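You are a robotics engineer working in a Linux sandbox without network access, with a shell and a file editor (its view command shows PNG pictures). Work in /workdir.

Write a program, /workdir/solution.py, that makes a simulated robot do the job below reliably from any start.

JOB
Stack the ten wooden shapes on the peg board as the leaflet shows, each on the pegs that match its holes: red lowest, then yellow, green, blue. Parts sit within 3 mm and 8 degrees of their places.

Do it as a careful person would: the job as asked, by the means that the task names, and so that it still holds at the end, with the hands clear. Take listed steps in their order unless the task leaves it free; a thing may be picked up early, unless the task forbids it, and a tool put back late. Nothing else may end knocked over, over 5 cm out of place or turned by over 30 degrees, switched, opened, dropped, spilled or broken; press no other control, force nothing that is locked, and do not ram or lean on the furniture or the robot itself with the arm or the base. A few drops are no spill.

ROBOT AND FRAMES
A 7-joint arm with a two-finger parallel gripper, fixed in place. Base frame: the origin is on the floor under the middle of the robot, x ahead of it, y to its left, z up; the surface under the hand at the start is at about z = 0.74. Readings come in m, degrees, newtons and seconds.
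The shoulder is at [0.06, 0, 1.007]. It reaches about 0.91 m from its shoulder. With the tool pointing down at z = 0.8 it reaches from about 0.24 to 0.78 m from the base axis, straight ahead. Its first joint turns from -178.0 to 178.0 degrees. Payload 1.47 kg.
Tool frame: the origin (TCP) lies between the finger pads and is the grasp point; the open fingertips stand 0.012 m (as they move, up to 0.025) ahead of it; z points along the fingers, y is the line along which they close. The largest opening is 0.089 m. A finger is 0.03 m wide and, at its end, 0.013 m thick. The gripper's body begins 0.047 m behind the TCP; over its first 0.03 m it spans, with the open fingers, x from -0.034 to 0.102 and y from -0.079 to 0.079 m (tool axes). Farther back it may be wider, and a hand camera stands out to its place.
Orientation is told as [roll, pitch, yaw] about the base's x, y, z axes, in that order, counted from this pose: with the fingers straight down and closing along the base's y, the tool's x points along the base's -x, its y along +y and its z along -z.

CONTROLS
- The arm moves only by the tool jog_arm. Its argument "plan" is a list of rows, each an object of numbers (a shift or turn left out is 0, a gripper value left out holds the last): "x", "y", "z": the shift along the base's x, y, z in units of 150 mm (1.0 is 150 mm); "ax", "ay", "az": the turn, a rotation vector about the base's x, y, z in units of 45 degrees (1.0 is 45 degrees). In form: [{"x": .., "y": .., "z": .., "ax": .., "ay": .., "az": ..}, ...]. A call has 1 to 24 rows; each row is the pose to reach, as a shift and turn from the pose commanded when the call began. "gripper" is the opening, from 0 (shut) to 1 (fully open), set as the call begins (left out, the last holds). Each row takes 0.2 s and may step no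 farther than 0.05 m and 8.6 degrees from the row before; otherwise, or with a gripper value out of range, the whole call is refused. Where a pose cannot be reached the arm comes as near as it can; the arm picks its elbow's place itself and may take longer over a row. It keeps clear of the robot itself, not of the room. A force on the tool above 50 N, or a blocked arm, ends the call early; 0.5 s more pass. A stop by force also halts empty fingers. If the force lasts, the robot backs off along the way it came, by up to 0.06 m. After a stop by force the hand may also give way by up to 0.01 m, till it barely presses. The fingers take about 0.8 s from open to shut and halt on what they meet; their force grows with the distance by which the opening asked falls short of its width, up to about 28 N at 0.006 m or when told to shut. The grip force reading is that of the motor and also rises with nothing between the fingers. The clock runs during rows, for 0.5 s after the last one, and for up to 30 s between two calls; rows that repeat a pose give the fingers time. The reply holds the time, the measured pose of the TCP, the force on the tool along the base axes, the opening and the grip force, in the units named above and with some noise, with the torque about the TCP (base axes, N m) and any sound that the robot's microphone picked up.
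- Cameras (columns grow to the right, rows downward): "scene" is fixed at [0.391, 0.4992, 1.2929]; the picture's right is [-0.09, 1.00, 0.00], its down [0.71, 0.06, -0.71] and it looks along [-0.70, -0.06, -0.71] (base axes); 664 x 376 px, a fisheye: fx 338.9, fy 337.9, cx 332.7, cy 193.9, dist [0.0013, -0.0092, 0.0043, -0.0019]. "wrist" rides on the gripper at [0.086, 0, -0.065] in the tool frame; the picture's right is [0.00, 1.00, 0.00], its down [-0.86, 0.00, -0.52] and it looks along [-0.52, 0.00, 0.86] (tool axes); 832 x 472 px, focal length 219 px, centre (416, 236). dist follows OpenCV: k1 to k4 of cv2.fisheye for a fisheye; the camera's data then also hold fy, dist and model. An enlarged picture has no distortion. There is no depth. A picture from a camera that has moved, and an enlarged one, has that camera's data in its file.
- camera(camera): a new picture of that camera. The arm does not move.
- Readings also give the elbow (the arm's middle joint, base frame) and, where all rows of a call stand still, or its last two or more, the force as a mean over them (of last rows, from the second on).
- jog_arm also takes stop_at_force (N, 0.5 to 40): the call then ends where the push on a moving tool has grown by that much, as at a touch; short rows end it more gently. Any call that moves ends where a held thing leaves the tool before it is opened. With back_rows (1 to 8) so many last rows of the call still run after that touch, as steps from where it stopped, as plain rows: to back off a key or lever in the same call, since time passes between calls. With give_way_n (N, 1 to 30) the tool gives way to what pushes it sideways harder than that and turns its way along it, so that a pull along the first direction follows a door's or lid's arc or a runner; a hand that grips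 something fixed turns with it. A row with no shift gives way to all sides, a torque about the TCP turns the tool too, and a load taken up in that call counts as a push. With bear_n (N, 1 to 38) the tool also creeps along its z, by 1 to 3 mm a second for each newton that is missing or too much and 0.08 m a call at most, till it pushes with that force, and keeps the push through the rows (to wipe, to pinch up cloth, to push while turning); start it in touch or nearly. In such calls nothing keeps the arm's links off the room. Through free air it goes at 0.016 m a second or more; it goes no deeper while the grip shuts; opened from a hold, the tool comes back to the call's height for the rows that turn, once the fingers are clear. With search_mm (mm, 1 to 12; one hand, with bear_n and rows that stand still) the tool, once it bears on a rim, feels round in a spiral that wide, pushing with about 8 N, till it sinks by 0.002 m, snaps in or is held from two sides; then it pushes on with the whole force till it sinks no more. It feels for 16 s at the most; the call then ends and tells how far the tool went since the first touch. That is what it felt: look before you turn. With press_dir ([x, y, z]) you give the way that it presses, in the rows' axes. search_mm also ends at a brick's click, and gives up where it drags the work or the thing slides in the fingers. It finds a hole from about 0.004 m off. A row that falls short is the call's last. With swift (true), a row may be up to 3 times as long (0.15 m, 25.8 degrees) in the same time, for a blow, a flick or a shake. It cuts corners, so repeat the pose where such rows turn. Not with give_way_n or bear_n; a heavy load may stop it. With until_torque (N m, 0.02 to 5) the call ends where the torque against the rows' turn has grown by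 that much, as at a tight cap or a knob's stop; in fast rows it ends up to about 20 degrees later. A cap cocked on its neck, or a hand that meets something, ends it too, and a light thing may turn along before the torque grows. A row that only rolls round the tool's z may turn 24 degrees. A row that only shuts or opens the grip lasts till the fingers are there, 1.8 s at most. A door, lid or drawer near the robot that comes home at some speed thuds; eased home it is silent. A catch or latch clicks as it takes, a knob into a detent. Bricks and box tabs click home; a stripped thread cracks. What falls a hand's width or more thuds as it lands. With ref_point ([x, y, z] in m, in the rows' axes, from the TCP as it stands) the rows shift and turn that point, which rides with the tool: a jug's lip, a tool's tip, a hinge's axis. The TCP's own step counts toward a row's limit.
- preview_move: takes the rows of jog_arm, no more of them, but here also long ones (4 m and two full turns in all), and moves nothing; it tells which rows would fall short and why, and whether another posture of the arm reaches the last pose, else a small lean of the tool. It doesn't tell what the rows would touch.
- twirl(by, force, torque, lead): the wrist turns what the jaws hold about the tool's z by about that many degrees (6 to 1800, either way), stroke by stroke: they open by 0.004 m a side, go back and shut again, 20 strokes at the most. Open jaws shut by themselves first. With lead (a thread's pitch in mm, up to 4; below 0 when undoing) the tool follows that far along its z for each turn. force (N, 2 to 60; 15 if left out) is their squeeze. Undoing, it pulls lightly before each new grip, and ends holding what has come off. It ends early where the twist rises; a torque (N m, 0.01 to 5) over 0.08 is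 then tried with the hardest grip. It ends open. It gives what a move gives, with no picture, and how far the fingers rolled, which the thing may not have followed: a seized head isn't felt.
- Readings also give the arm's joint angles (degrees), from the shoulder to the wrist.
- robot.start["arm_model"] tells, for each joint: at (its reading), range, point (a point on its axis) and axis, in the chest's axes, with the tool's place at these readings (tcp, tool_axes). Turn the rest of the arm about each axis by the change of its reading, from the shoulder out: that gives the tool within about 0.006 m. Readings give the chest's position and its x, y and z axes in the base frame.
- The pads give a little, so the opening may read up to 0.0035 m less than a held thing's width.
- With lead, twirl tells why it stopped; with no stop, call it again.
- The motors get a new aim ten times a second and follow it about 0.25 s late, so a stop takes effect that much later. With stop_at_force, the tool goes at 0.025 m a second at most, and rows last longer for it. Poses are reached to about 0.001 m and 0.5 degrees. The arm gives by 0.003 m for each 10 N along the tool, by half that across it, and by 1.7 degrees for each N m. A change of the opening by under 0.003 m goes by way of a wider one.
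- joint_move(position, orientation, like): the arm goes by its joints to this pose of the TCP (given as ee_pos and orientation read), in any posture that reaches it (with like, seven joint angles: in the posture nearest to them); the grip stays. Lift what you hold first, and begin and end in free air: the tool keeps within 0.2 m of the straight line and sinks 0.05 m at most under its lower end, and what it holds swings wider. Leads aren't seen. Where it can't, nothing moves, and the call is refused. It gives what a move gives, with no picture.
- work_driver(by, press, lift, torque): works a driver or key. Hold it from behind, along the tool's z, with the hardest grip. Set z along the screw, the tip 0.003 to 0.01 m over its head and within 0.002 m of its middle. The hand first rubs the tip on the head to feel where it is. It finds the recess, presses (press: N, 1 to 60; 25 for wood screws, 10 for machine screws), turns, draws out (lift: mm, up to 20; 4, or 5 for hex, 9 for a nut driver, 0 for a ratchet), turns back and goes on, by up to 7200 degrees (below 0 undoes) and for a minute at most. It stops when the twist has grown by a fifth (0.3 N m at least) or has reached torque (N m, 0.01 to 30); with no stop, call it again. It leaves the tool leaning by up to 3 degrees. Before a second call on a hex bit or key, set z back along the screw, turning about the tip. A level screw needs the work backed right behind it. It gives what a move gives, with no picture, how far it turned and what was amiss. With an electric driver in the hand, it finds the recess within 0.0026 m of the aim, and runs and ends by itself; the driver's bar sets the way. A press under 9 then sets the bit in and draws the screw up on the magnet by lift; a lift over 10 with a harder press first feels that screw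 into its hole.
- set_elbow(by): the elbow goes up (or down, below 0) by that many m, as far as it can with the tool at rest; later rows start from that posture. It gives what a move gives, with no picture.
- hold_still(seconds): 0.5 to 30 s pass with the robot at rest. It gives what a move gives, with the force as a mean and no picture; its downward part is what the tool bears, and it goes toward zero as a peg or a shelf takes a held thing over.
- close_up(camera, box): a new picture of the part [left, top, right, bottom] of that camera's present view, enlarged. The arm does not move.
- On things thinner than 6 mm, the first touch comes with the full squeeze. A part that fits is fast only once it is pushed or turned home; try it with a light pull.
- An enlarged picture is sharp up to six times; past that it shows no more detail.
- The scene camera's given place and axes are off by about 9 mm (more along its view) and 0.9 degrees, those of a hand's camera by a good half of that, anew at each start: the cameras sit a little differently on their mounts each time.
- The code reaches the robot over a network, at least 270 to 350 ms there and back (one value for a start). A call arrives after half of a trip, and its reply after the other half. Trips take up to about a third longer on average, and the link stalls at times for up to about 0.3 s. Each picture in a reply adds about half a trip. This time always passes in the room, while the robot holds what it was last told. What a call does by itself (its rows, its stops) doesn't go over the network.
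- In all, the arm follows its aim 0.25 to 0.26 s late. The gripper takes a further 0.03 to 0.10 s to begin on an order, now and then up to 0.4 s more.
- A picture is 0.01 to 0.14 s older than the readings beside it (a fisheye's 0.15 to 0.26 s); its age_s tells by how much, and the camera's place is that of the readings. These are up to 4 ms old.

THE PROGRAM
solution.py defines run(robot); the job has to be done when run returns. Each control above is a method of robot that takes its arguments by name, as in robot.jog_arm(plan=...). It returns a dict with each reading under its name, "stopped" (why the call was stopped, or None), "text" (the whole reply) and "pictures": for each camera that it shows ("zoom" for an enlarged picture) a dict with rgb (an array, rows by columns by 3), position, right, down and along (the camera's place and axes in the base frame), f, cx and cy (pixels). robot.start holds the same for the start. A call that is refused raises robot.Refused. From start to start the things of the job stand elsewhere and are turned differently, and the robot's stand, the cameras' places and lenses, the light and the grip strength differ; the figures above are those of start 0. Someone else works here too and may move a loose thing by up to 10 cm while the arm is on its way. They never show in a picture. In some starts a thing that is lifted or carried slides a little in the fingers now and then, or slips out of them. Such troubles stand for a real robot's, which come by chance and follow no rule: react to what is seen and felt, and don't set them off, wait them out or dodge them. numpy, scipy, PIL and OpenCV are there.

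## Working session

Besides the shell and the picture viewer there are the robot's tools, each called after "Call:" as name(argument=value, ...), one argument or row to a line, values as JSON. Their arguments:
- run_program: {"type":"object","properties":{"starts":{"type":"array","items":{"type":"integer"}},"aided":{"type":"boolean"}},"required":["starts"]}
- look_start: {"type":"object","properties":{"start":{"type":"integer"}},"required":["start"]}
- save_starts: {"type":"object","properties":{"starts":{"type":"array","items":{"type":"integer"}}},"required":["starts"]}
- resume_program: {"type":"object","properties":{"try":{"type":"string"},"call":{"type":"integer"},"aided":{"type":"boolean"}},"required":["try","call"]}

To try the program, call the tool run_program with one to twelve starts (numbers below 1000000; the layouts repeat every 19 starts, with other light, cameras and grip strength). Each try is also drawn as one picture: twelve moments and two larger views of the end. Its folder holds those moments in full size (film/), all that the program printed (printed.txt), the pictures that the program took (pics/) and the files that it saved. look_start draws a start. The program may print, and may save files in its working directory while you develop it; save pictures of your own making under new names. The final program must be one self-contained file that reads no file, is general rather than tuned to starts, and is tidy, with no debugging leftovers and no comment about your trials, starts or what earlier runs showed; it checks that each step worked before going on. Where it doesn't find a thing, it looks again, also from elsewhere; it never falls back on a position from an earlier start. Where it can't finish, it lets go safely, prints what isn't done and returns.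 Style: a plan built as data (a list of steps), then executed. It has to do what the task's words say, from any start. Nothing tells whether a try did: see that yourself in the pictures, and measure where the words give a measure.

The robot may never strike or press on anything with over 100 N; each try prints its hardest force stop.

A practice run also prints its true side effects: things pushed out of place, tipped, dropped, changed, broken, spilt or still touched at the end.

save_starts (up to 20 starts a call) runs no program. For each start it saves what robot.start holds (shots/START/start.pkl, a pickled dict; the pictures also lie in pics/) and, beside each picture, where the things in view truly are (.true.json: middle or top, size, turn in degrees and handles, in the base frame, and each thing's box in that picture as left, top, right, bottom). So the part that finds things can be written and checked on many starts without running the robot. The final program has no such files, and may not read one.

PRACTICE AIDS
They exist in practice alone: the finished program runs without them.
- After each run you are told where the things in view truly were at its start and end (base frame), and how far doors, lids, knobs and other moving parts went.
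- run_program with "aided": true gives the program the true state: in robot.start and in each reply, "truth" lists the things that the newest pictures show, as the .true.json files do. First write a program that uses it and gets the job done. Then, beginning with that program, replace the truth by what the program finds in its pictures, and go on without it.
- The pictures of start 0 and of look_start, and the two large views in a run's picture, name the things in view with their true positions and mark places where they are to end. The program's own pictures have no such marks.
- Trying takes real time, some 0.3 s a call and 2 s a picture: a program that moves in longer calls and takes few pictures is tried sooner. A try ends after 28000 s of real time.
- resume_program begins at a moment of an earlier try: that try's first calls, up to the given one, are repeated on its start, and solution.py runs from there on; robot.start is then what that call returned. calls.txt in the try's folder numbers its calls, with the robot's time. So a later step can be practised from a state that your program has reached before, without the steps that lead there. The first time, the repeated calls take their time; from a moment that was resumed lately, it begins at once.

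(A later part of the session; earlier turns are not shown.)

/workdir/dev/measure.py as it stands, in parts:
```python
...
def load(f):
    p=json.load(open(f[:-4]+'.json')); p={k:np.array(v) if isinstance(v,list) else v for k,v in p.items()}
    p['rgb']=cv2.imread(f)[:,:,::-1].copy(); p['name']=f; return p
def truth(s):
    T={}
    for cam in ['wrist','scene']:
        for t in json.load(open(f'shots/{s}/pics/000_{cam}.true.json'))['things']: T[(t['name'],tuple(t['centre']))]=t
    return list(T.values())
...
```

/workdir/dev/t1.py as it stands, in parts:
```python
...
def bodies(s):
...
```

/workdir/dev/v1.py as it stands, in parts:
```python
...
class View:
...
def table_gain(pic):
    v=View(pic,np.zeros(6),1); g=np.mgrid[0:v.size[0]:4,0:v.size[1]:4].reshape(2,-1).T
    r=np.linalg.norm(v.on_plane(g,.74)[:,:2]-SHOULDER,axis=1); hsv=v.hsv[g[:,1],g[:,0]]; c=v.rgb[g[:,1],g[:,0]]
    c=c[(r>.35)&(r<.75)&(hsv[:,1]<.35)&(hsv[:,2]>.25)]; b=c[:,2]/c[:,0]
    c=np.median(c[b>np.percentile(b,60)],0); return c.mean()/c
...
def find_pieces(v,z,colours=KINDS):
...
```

```bash
cd /workdir/dev; cat measure.py t1.py t5.py
```

```text
import cv2, json, glob, sys, numpy as np
from scipy.spatial.transform import Rotation as Rot
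from scipy.optimize import least_squares
def load(f):
    p=json.load(open(f[:-4]+'.json')); p={k:np.array(v) if isinstance(v,list) else v for k,v in p.items()}
    p['rgb']=cv2.imread(f)[:,:,::-1].copy(); p['name']=f; return p
def truth(s):
    T={}
    for cam in ['wrist','scene']:
        for t in json.load(open(f'shots/{s}/pics/000_{cam}.true.json'))['things']: T[(t['name'],tuple(t['centre']))]=t
    return list(T.values())
class View:
    def __init__(s,p):
        s.p=p; A=np.array([p['right'],p['down'],p['along']]).T; u,_,vt=np.linalg.svd(A); s.A=u@vt
        L=np.log(cv2.GaussianBlur(p['rgb'].astype('f4'),(0,0),.8)+30)
        s.F=np.dstack([L[...,0]-L[...,1],(L[...,0]+L[...,1])/2-L[...,2],L.mean(2)*.6])
    def cam(s,d): return s.p['position']+s.A@d[:3], s.A@Rot.from_rotvec(d[3:6]).as_matrix()
    def proj(s,P,d):
        C,A=s.cam(d); q=(P-C)@A; x=q[:,:2]/q[:,2:]
        return s.p['f']*(1+d[6])*x*(1+d[7]*(x**2).sum(1,keepdims=True))+[s.p['cx']-.5,s.p['cy']-.5]
def outline(V,r,ne,nc):
    P=[];N=[];k=len(V)
    for i in range(k):
        a,b,c=V[i],V[(i+1)%k],V[(i+2)%k]
        a0=np.arctan2(*(b-a)[::-1])-np.pi/2; a1=np.arctan2(*(c-b)[::-1])-np.pi/2; a1=a0+(a1-a0)%(2*np.pi)
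        n=np.array([np.cos(a0),np.sin(a0)]); m=ne[i%len(ne)]
        for u in (np.arange(m)+.5)/m: P.append(a+(b-a)*u+r*n); N.append(n)
        for u in (np.arange(nc)+.5)/nc: t=a0+(a1-a0)*u; n=np.array([np.cos(t),np.sin(t)]); P.append(b+r*n); N.append(n)
    return np.array(P),np.array(N)
def rect(w,h,r): return np.array([[-1,-1],[1,-1],[1,1],[-1,1]])*[w/2-r,h/2-r]
def ring(R,k,a0=np.pi/2): a=a0+np.arange(k)*2*np.pi/k; return R*np.c_[np.cos(a),np.sin(a)]
def prism(p,n,h,b,C):
    d=C[:2]-p; dn=(d*n).sum(1); front=dn>0
    zc=np.where(front,b,h-b); phi=np.arctan2(-dn,C[2]-zc)
    P=np.c_[p-b*n+b*np.cos(phi)[:,None]*n, zc+b*np.sin(phi)]
    return P,np.c_[-n[:,1],n[:,0],0*dn],front
D0=dict(bl=.34,bw=.096,bh=.02,br=.01,bb=.002,x0=-.12,x1=-.04,x2=.04,x3=.12,pr=.004,h0=.048,h1=.064,h2=.08,h3=.096,ch=.003,
 po=.014,pt=.015,ps=.013,ty=0.,hr=.005,th=.016,cr=.026,ow=.032,ol=.056,orr=.004,sw=.052,sr=.005,tR=.022,tr=.01,b=.001,ho=.014,ht=.015,hs=.013)
def holes(k,o,t,s): return [np.zeros((1,2)),ring(o,2),ring(t,3),ring(s*2**.5,4,np.pi/4)][k]
def edges(kind,D,C):
    out=[]
    if kind==4:
        p,n=outline(rect(D['bl'],D['bw'],D['br']),D['br'],[40,16],4)
        P,T,fr=prism(p,n,D['bh'],D['bb'],C); out.append((P,T,~fr,0))
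        for k in range(4):
            for c in holes(k,D['po'],D['pt'],D['ps'])+[D['x%d'%k],D['ty']*(k==2)]:
                d=C[:2]-c; L=np.linalg.norm(d); d/=L; s=np.array([-d[1],d[0]]); H=D['h%d'%k]
                z=np.linspace(D['bh']+.006,H-D['ch']-.002,8)
                for sg in(-1,1): out.append((np.c_[np.tile(c+D['pr']*(sg*s*np.sqrt(1-(D['pr']/L)**2)+d*D['pr']/L),(8,1)),z],np.tile([0,0,1.],(8,1)),np.full(8,L>.03),1))
                a=np.linspace(-1.2,1.2,7)[:,None]; n=-d*np.cos(a)+s*np.sin(a)
                out.append((np.c_[c+D['pr']*n,np.full(7,H-D['ch'])],np.c_[-n[:,1],n[:,0],np.zeros(7)],np.full(7,L<.5*(C[2]-H)),1))
                n=-n
                out.append((np.c_[c+D['pr']*n,np.full(7,D['bh'])],np.c_[-n[:,1],n[:,0],np.zeros(7)],np.full(7,L>.03),1))
    else:
        if kind==0: n=ring(1,40); p=n*D['cr']
        elif kind==1: p,n=outline(rect(D['ow'],D['ol'],D['orr']),D['orr'],[5,9],3)
        elif kind==2: p,n=outline(ring(D['tR'],3),D['tr'],[8],6)
        else: p,n=outline(rect(D['sw'],D['sw'],D['sr']),D['sr'],[8],3)
        P,T,fr=prism(p,n,D['th'],D['b'],C); out.append((P,T,np.ones(len(P),bool),0))
        for c in holes(kind,D['ho'],D['ht'],D['hs']):
            n=ring(1,14); out.append((np.c_[c+n*D['hr'],np.full(14,D['th'])],np.c_[-n[:,1],n[:,0],np.zeros(14)],np.ones(14,bool),2))
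    return [np.concatenate([o[i] for o in out]) for i in range(3)]+[np.concatenate([np.full(len(o[0]),o[3]) for o in out])]
def world(kind,pose,z,D,v,d):
    R=Rot.from_euler('z',pose[2]).as_matrix(); t=np.r_[pose[:2],z]
    P,T,vis,ty=edges(kind,D,(v.cam(d)[0]-t)@R); return P@R.T+t,T@R.T,vis,ty
def search(v,P,T,d,rad):
    p=v.proj(P,d); t=v.proj(P+T*1e-4,d)-p; t/=np.linalg.norm(t,axis=1)[:,None]; n=np.c_[t[:,1],-t[:,0]]
    C,A=v.cam(d); z=(P-C)@A[:,2]; R=np.clip(rad*v.p['f']/z,2.,40); s=np.linspace(-1,1,25)[None]*R[:,None]
    def samp(s):
        return sum(cv2.remap(v.F,*[(p[:,i,None]+n[:,i,None]*s+t[:,i,None]*k).astype('f4') for i in(0,1)],cv2.INTER_LINEAR,borderMode=cv2.BORDER_REPLICATE) for k in(-1,0,1))/3
    g=np.linalg.norm(samp(s+.8)-samp(s-.8),axis=2)
    pk=np.zeros_like(g); pk[:,1:-1]=g[:,1:-1]*((g[:,1:-1]>=g[:,2:])&(g[:,1:-1]>g[:,:-2]))
    i=(pk*np.exp(-.7*np.linspace(-1,1,25)**2)).argmax(1).clip(1,23); r=np.arange(len(p))
    a,b,c=g[r,i-1],g[r,i],g[r,i+1]; off=s[r,i]+(s[:,1]-s[:,0])*np.clip(.5*(a-c)/(a-2*b+c-1e-9),-1,1)
    H,W=v.F.shape[:2]; ok=(pk[r,i]>.03)&(z>0)&(p[:,0]>R)&(p[:,0]<W-R)&(p[:,1]>R)&(p[:,1]<H-R)
    return p+n*off[:,None],n,ok,z/v.p['f']
if __name__=='__main__':
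  free=sys.argv[2].split(',') if len(sys.argv)>2 else []
  D0.update(json.load(open('dev/dims.json')) if glob.glob('dev/dims.json') else {})
  s=int(sys.argv[1]); fs=sorted(glob.glob(f'runs/004_start{s}/pics/*png'))[2:]
  views=[View(load(f)) for f in [x for x in fs if 'wrist' in x][:3]+[x for x in fs if 'zoom' in x]]
  K={'wooden circle':0,'wooden oblong':1,'wooden triangle':2,'wooden square':3,'peg board':4}
  B=[t for t in truth(s) if t['name'] in K]; kinds=[K[t['name']] for t in B]
  poses=np.array([np.r_[t['centre'][:2],np.radians(t['yaw'])] for t in B])
  for k,p in zip(kinds,poses):
      if k==2: p[:2]-=(D0['tR']/4)*np.array([-np.sin(p[2]),np.cos(p[2])])
  x0=np.r_[np.zeros(8),.74,poses.ravel(),[D0[k] for k in free]]; x=x0.copy(); nb=len(B)
  def unpack(x): return x[:8],x[8],x[9:9+3*nb].reshape(-1,3),{**D0,**dict(zip(free,x[9+3*nb:]))}
  for it,rad in enumerate([.009,.007,.005,.004,.003,.003,.002,.002,.0015,.0012,.001,.001]):
    d,z,ps,D=unpack(x); J=[];E=[];meta=[];draw=[]
    for vi,v in enumerate(views):
        for bi,k in enumerate(kinds):
            P,T,vis,ty=world(k,ps[bi],z,D,v,d); q,n,ok,sc=search(v,P,T,d,rad); ok&=vis
            if it<3: ok&=ty==0
            if ok.sum()<.5*(vis&((ty==0)|(it>=3))).sum() and k<4 or not ok.any(): continue
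            def res(x):
                d,z,ps,D=unpack(x); return (((v.proj(world(k,ps[bi],z,D,v,d)[0],d)-q)*n).sum(1)*sc)[ok]
            e=res(x); j=np.zeros((len(e),len(x)))
            for i in list(range(9))+list(range(9+3*bi,12+3*bi))+(list(range(9+3*nb,len(x))) if it>=3 else []):
                y=x.copy(); y[i]+=1e-6; j[:,i]=(res(y)-e)/1e-6
            w=np.sqrt(np.minimum(1,.0005/sc[ok]))/(1+(e/(rad*.3))**2)
            J.append(j*w[:,None]); E.append(e*w); meta.append((vi,k,e,ty[ok])); draw.append((vi,v.proj(P,d)[vis],q[ok]))
    J=np.vstack(J); E=np.concatenate(E)
    pr=np.r_[[.02]*3,[.02]*3,1e3 if 'F' not in sys.argv else .01,1e3 if 'F' not in sys.argv else .01,1 if it<5 else .02,np.tile([1,1,.05] if it<3 else [.01,.01,.001],nb),[.05]*len(free)]
    x=x-np.linalg.solve(J.T@J+np.diag(pr**2),J.T@E+pr**2*(x-x0))
  d,z,ps,D=unpack(x)
  print(s,'cam mm',np.round(d[:3]*1e3,2),'deg',np.round(np.degrees(d[3:6]),2),'f,k',np.round(d[6:],4),'z',round(z,4),'med|e|',round(np.median(abs(np.concatenate([m[2] for m in meta])))*1e3,3))
  print(' dxy',np.round((ps-poses)[:,:2]*1e3,1).tolist())
  print(' ',{k:round(float(D[k])*1e3,2) for k in free})
  ims=[cv2.resize(v.p['rgb'][:,:,::-1],(832,472)).copy() if v.p['rgb'].shape[:2]==(472,832) else cv2.copyMakeBorder(v.p['rgb'][:472,:832,::-1],0,max(0,472-v.p['rgb'].shape[0]),0,max(0,832-v.p['rgb'].shape[1]),0) for v in views]
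  for vi,p,q in draw:
      for a in p: cv2.circle(ims[vi],tuple(np.round(a*8).astype(int).clip(-9999,9999).tolist()),6,(255,0,255),-1,cv2.LINE_AA,3)
  cv2.imwrite('dev/a.png',np.vstack([np.hstack(ims[3:5]),np.hstack(ims[5:7]),np.hstack(ims[-2:])]))
import sys; sys.path.insert(0,'dev')
from measure import load,truth,glob
from v1 import *
import pickle,time
K={'wooden circle':0,'wooden oblong':1,'wooden triangle':2,'wooden square':3,'peg board':4}
COL=['red','yellow','green','blue']
def bodies(s):
    cnt={};B=[]
    for t in truth(s):
        if t['name'] not in K: continue
        k=K[t['name']]; c=COL[cnt.get(k,0)] if k<4 else 'wood'; cnt[k]=cnt.get(k,0)+1
        b=Body(k,c,t['centre'][:2]+[.74],rz(np.radians(t['yaw'])))
        if k==2: b.pos-=b.rot[:,1]*.023/4
        B.append(b)
    return B
if __name__=='__main__':
  for s in (0,1,4,6,13,15,17):
    fs=sorted(glob.glob(f'runs/004_start{s}/pics/*png'))[2:]
    pics=[load(f) for f in [x for x in fs if 'wrist' in x][:3]+[x for x in fs if 'zoom' in x][:4]]
    gain=table_gain(pickle.load(open(f'shots/{s}/start.pkl','rb'))['pictures']['wrist']); B=bodies(s); obs=[]; t0=time.time(); good=[];bad=[];bs=[]
    for i,p in enumerate(pics):
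        v=View(p,np.zeros(6),gain)
        for b in find_pieces(v,.74):
            j=[j for j,t in enumerate(B) if t.kind==b.kind and t.colour==b.colour][0]
            if np.linalg.norm(B[j].pos[:2]-b.flat)<.03:
                good.append(round(float(b.score),2))
                if b.score>.7: obs.append((i,j,b))
            else: bad.append(round(float(b.score),2))
        b=find_board(v,.74); bs.append(round(float(b.score),2) if b else None)
        if b and b.score>.55 and np.linalg.norm(b.pos-B[0].pos)<.03: obs.append((i,0,b))
    print(s,gain.round(2),np.round(table_gain(pics[1]),2),'%.1fs'%(time.time()-t0),len(good),sorted(good)[:12],'bad',sorted(bad)[-4:],'board',bs)
    pickle.dump((pics,gain,B,obs),open(f'dev/obs{s}.pkl','wb'))
import sys; sys.path.insert(0,'dev')
from t1 import *
from scipy.optimize import least_squares
np.set_printoptions(suppress=True,linewidth=200)
def hole_points(v,b):
    out=[]
    for c in HOLES[b.kind]:
        c0=c.copy(); c=c.copy(); g=np.stack(np.meshgrid(*[np.linspace(-.008,.008,33)]*2),-1).reshape(-1,2); r=np.linalg.norm(g,axis=1)
        for _ in range(3):
            val=v.sample(v.lin,v.project(b.world(lift(c+g,THICK)))).sum(1)
            top=np.median(val[(r>.0068)&(r<.008)]); lo=np.percentile(val[r<.004],70)
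            w=np.clip((top-val)/(top-lo+1e-6),0,1); w=np.clip((w-.25)/.5,0,1)*(r<.0072); c=c+w@g/(w.sum()+1e-9)
        if lo<.6*top: out.append((np.r_[c0,THICK],v.project(b.world(lift(c[None],THICK)))[0],np.sqrt(w.sum()*.25/np.pi)))
    return out
for s in (0,1,4,6,13,15,17):
    pics,gain,B,obs=pickle.load(open(f'dev/obs{s}.pkl','rb'))
    V=[View(p,np.zeros(6),gain) for p in pics]; nb=len(B); nv=len(V)
    O=[];rr=[]
    for i,j,b in obs:
        if b.kind==4: continue
        d=b.yaw-B[j].yaw; d=np.round(d/SYM[b.kind])*SYM[b.kind]
        for L,q,r in hole_points(V[i],b): O.append((i,j,rz(d)@L,q)); rr.append(r)
    I=np.array([o[0] for o in O]); Jx=np.array([o[1] for o in O]); L=np.array([o[2] for o in O]); Q=np.array([o[3] for o in O])
    def res(x,lens,pv,raw=False):
        ps=x[11:11+3*nb].reshape(-1,3); dv=x[11+3*nb:].reshape(-1,6)
        for v,d in zip(V,dv):
            v.set_mount(x[:6]); v.pos=v.pos+d[:3]; v.axes=Rot.from_rotvec(d[3:]).as_matrix()@v.axes
        Rm=np.array([rz(b.yaw+p[2]) for b,p in zip(B,ps)]); T=np.array([b.pos+[p[0],p[1],x[6]] for b,p in zip(B,ps)])
        P=np.einsum('nij,nj->ni',Rm[Jx],L)+T[Jx]; q=np.einsum('ni,nij->nj',P-np.array([v.pos for v in V])[I],np.array([v.axes for v in V])[I])
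        u=q[:,:2]/q[:,2:]; u=u*(1+x[7])*(1+x[8]*(u**2).sum(1,keepdims=True))+x[9:11]
        E=((u-(Q-np.array([v.c for v in V])[I])/np.array([v.f for v in V])[I,None])*q[:,2:]).ravel()*1e3
        if raw: return E
        return np.r_[E,x[7:11]*(1 if lens else 1e5),(dv*([200]*3+[60]*3 if pv else 1e5)).ravel(),ps[:,2]*.1,ps[:,:2].ravel()*10]
    for lens,pv in((0,0),):
        r=least_squares(res,np.zeros(11+3*nb+6*nv),args=(lens,pv),x_scale=1e-3,max_nfev=40,loss='soft_l1',f_scale=.5); x=r.x; e=res(x,0,0,True)
        print(s,lens,pv,'rms %.3f'%(1.48*np.median(abs(e))),(x[:3]*1e3).round(1),np.degrees(x[3:6]).round(2),'z %.1f'%(x[6]*1e3),x[7:11].round(4),'xy',(x[11:11+3*nb].reshape(-1,3)[:,:2].std(0)*1e3).round(2),np.median(rr).round(2))
    dv=x[11+3*nb:].reshape(-1,6)
    np.save(f"dev/mount{s}.npy",x[:7])
```

View /workdir/runs/005_start4/pics/013_zoom.png

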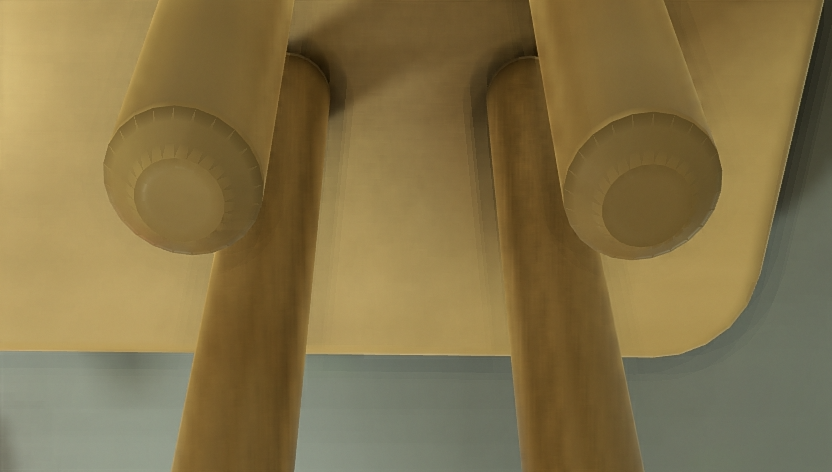

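View /workdir/runs/005_start4/pics/018_zoom.png

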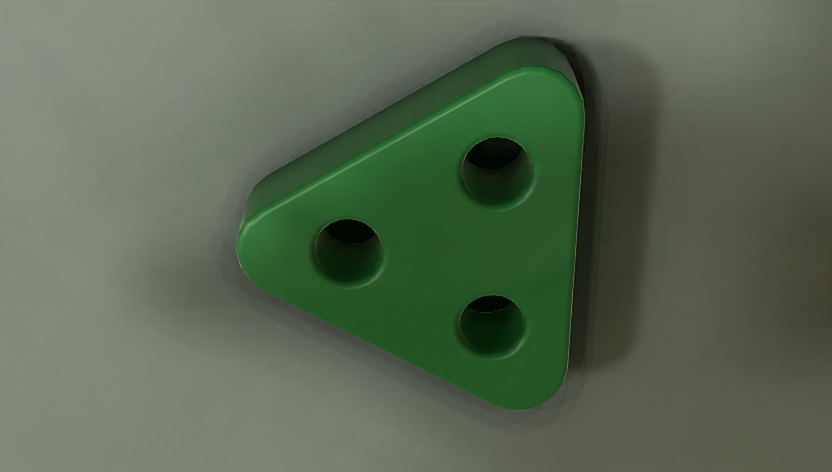

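View /workdir/runs/005_start4/pics/050_zoom.png

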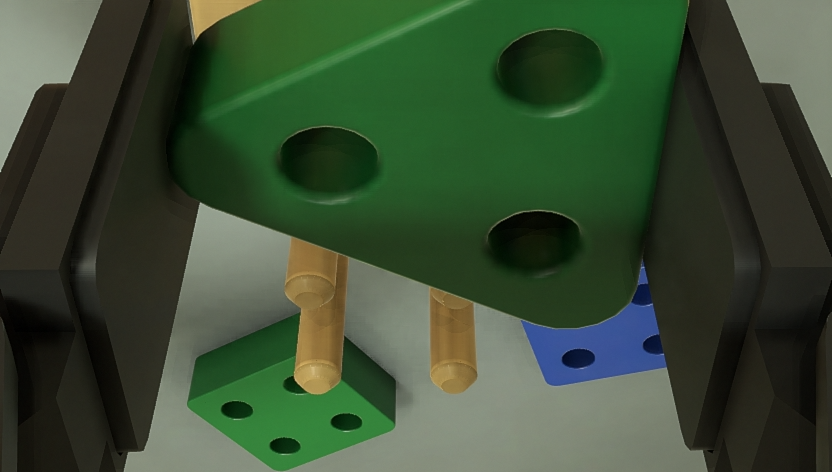

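View /workdir/runs/005_start4/pics/051_wrist.png

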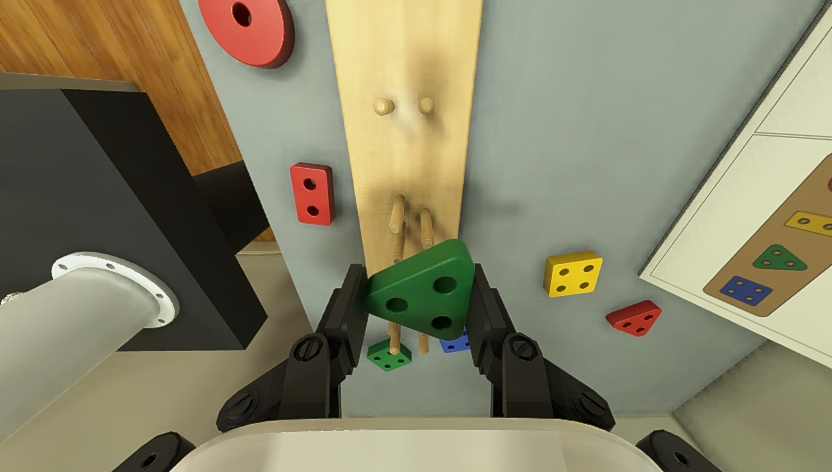

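View /workdir/runs/005_start4/pics/052_zoom.png

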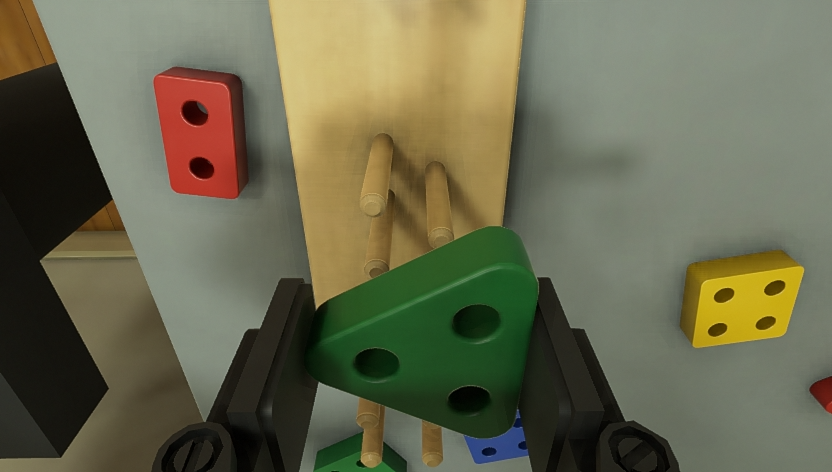

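View /workdir/runs/005_start4/film.png

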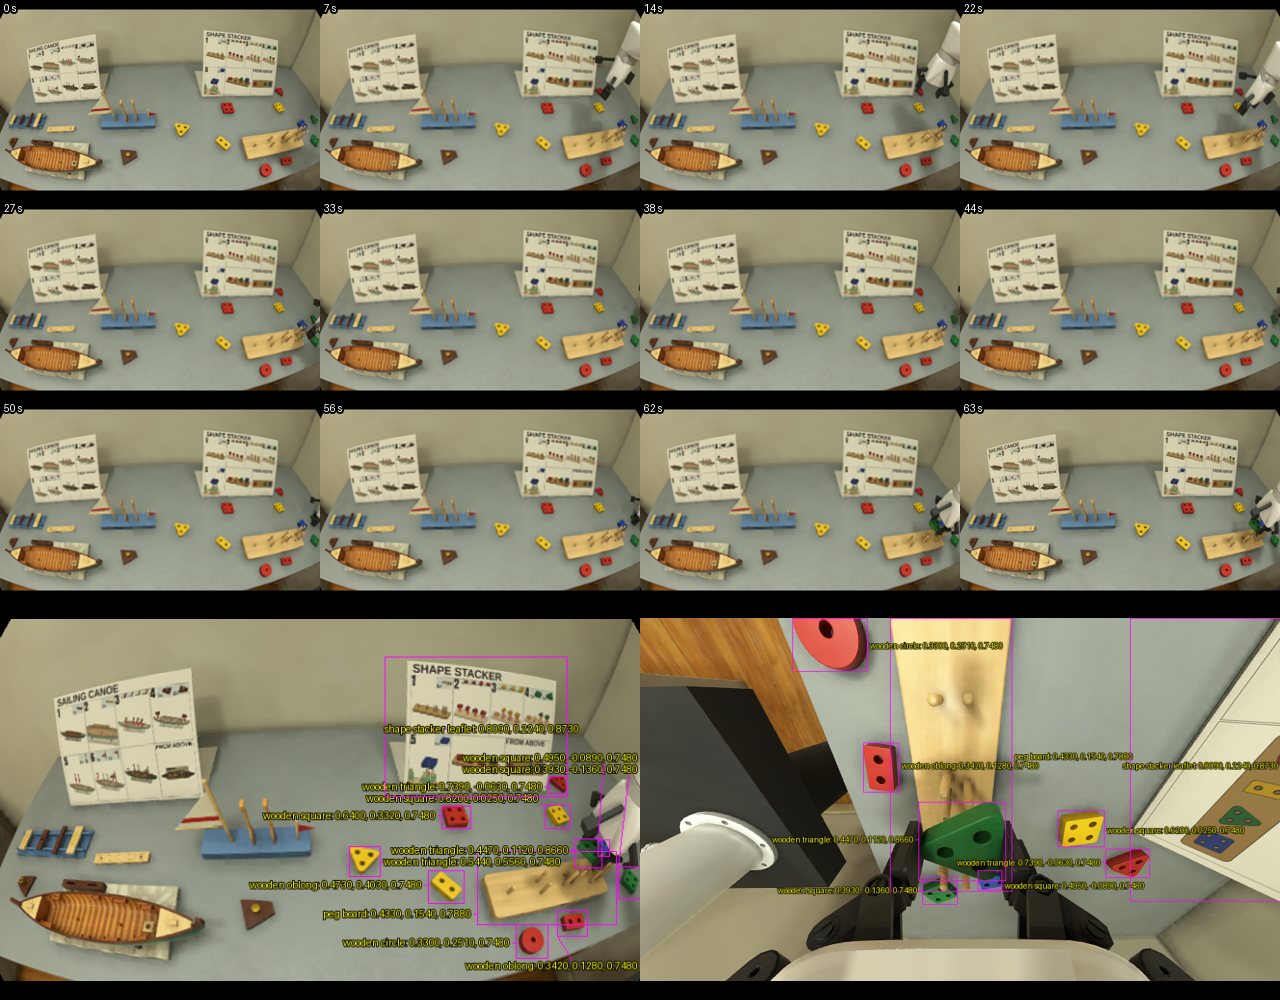

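```bash
cd /workdir; cat runs/005_start4/pics/050_zoom.json runs/005_start4/pics/051_wrist.json | tr -d ' \n'; echo; sed -n '/^def run/,$p' runs/004_start4/solution.py; python3 -c "
import json
for t in json.load(open('shots/4/pics/000_wrist.true.json'))['things'][:3]: print(t)
"; cat dev/dims.json; python3 -V; python3 -c "import cv2,scipy,numpy;print(cv2.__version__,scipy.__version__,numpy.__version__)"
```

```text
{"position":[0.4396,0.2027,0.9435],"right":[0.9999,-0.0152,-0.004],"down":[-0.011,-0.8562,0.5164],"along":[-0.0114,-0.5163,-0.8563],"f":1012.8,"cx":416.0,"cy":-156.9,"age_s":0.108}{"position":[0.4398,0.2024,0.9435],"right":[0.9999,-0.0162,-0.0039],"down":[-0.0119,-0.8562,0.5165],"along":[-0.0117,-0.5164,-0.8563],"f":219.1,"cx":416.0,"cy":236.0,"age_s":0.112}
def run(robot):
    a=Arm(robot)
    b=[t for t in robot.start['truth'] if t['name']=='peg board'][0]
    c=np.array(b['centre'][:2]); yaw=np.radians(b['yaw']); a0=az(c)
    a.move(np.r_[SH+.45*unit(np.radians(np.degrees(a0)-10)),1.0])
    for d in (-35,-5,25):
        h=a0+np.radians(d)
        a.move(np.r_[SH+.45*unit(h),.98],h,np.radians(30))
        robot.camera(camera='wrist')
    ex,ey=unit(yaw),unit(yaw+np.pi/2)
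    C=np.array([np.r_[c+i*.19*ex+j*.07*ey,z] for i in(-1,1) for j in (-1,1) for z in(.74,.8)])
    V=[(yaw+np.pi/2,0,.0,.92),(yaw-np.pi/2,0,0.,.92),(yaw+np.pi,0,.06,.92),(yaw,0,.06,.92)]
    V=[v for v in V]
    V.sort(key=lambda v:wrap(v[0]-a0))
    for h,l,off,z in V:
        w=np.clip(wrap(h-a0),-np.radians(155),np.radians(155)); h=a0+w
        a.move(np.r_[c+off*unit(h),z],h,l)
        pic=robot.camera(camera='wrist')['pictures']['wrist']
        robot.close_up(camera='wrist',box=box_for(robot,pic,C))
    h=yaw+np.pi
    if abs(wrap(h-a0))<np.radians(160):
        for x,z in((.12,.875),(.04,.86)):
            a.move(np.r_[c+x*ex,.92],h); a.move(np.r_[c+x*ex,z],h)
            robot.close_up(camera='wrist',box=[280,170,552,340])
        a.move(np.r_[c,.95])
{'name': 'peg board', 'centre': [0.433, 0.154, 0.788], 'size': [0.34, 0.096, 0.096], 'yaw': -91.0, 'tilt': 0, 'foot_top_z': [0.74, 0.836], 'box': [335, 168, 530, 224]}
{'name': 'wooden circle', 'centre': [0.33, 0.251, 0.748], 'size': [0.052, 0.052, 0.016], 'yaw': 160.0, 'tilt': 0, 'foot_top_z': [0.74, 0.756], 'box': [476, 117, 511, 153]}
{'name': 'wooden oblong', 'centre': [0.342, 0.128, 0.748], 'size': [0.032, 0.056, 0.016], 'yaw': 172.0, 'tilt': 0, 'foot_top_z': [0.74, 0.756], 'box': [400, 130, 436, 156]}
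{"x0":-0.126,"x1":-0.042,"x2":0.042,"x3":0.126,"bh":0.022,"br":0.012,"po":0.013,"ho":0.013,"tR":0.023,"tr":0.008,"orr":0.005}
Python 3.13.15
4.12.0 1.16.1 2.3.5
```

```bash
cd /workdir; cat > dev/t7.py <<'E'
import sys; sys.path.insert(0,'dev')
from t1 import *
for s in range(19):
    st=pickle.load(open(f'shots/{s}/start.pkl','rb')); p=st['pictures']['wrist']; v=View(p,np.zeros(6),table_gain(p)); B=bodies(s)
    F=[b for b in find_pieces(v,.74) if b.score>.6]
    A=lambda p:np.degrees(np.arctan2(p[1],p[0]-.06))
    ok=sum(any(t.kind==b.kind and t.colour==b.colour and np.linalg.norm(t.pos[:2]-b.flat)<.04 for t in B) for b in F)
    bd=[b for b in B if b.kind==4][0]; L=[t for t in truth(s) if 'leaflet' in t['name']][0]
    print(s,'start az %.0f r %.2f z %.2f'%(A(st['ee_pos']),np.hypot(st['ee_pos'][0]-.06,st['ee_pos'][1]),st['ee_pos'][2]),'found',ok,len(F),'med az %.0f'%np.median([A(b.flat) for b in F]),'board az %.0f'%A(bd.pos),'range %.0f %.0f'%(min(A(b.pos) for b in B),max(A(b.pos) for b in B)),'leaf az %.0f yaw %.0f'%(A(L['centre']),L['yaw']),L['size'])
E
python3 dev/t7.py
```

```text
Traceback (most recent call last):
  File "/workdir/dev/t7.py", line 8, in <module>
    bd=[b for b in B if b.kind==4][0]; L=[t for t in truth(s) if 'leaflet' in t['name']][0]
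                                         ~~~~~~~~~~~~~~~~~~~~~~~~~~~~~~~~~~~~~~~~~~~~~~~^^^
IndexError: list index out of range
```

```bash
cd /workdir; sed -i "s/if 'leaflet' in t\['name'\]\]\[0\]/if 'leaflet' in t['name']]; L=L[0] if L else dict(centre=[0,0],yaw=0,size=0)/" dev/t7.py; python3 dev/t7.py
```

```text
0 start az 67 r 0.50 z 1.09 found 6 6 med az 56 board az 61 range 12 92 leaf az 180 yaw 0 0
1 start az 27 r 0.41 z 1.09 found 6 6 med az 24 board az 64 range 10 102 leaf az 180 yaw 0 0
2 start az 76 r 0.37 z 1.03 found 8 8 med az 71 board az 67 range 27 92 leaf az 180 yaw 0 0
3 start az 36 r 0.41 z 1.09 found 4 4 med az 41 board az 66 range 14 95 leaf az 180 yaw 0 0
4 start az 22 r 0.34 z 1.07 found 5 5 med az 24 board az 22 range -27 49 leaf az 180 yaw 0 0
5 start az 70 r 0.33 z 1.07 found 5 6 med az 59 board az 59 range 22 94 leaf az 180 yaw 0 0
6 start az 60 r 0.40 z 1.02 found 6 6 med az 47 board az 72 range 13 80 leaf az 180 yaw 0 0
7 start az 8 r 0.40 z 1.01 found 8 8 med az 10 board az 39 range -28 54 leaf az 15 yaw -94 [0.42, 0.193, 0.265]
8 start az 64 r 0.43 z 1.05 found 2 2 med az 37 board az 75 range 26 103 leaf az 180 yaw 0 0
9 start az 56 r 0.39 z 1.05 found 5 5 med az 66 board az 34 range 9 85 leaf az 180 yaw 0 0
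10 start az 61 r 0.50 z 1.00 found 7 7 med az 42 board az 72 range 20 100 leaf az 64 yaw -45 [0.42, 0.193, 0.265]
11 start az 78 r 0.37 z 1.01 found 4 4 med az 38 board az 62 range 7 97 leaf az 180 yaw 0 0
12 start az 26 r 0.41 z 1.00 found 4 4 med az 49 board az 56 range 25 93 leaf az 180 yaw 0 0
13 start az 13 r 0.35 z 1.07 found 3 3 med az 26 board az 84 range 19 98 leaf az 180 yaw 0 0
14 start az 103 r 0.41 z 1.09 found 4 5 med az 75 board az 76 range 23 94 leaf az 180 yaw 0 0
15 start az 23 r 0.34 z 1.01 found 6 6 med az 31 board az 73 range 16 87 leaf az 180 yaw 0 0
16 start az 81 r 0.35 z 1.09 found 6 6 med az 45 board az 77 range 29 97 leaf az 180 yaw 0 0
17 start az 35 r 0.46 z 0.99 found 6 6 med az 44 board az 69 range 10 95 leaf az 180 yaw 0 0
18 start az -2 r 0.40 z 1.08 found 6 6 med az 26 board az 58 range 11 88 leaf az 180 yaw 0 0
```

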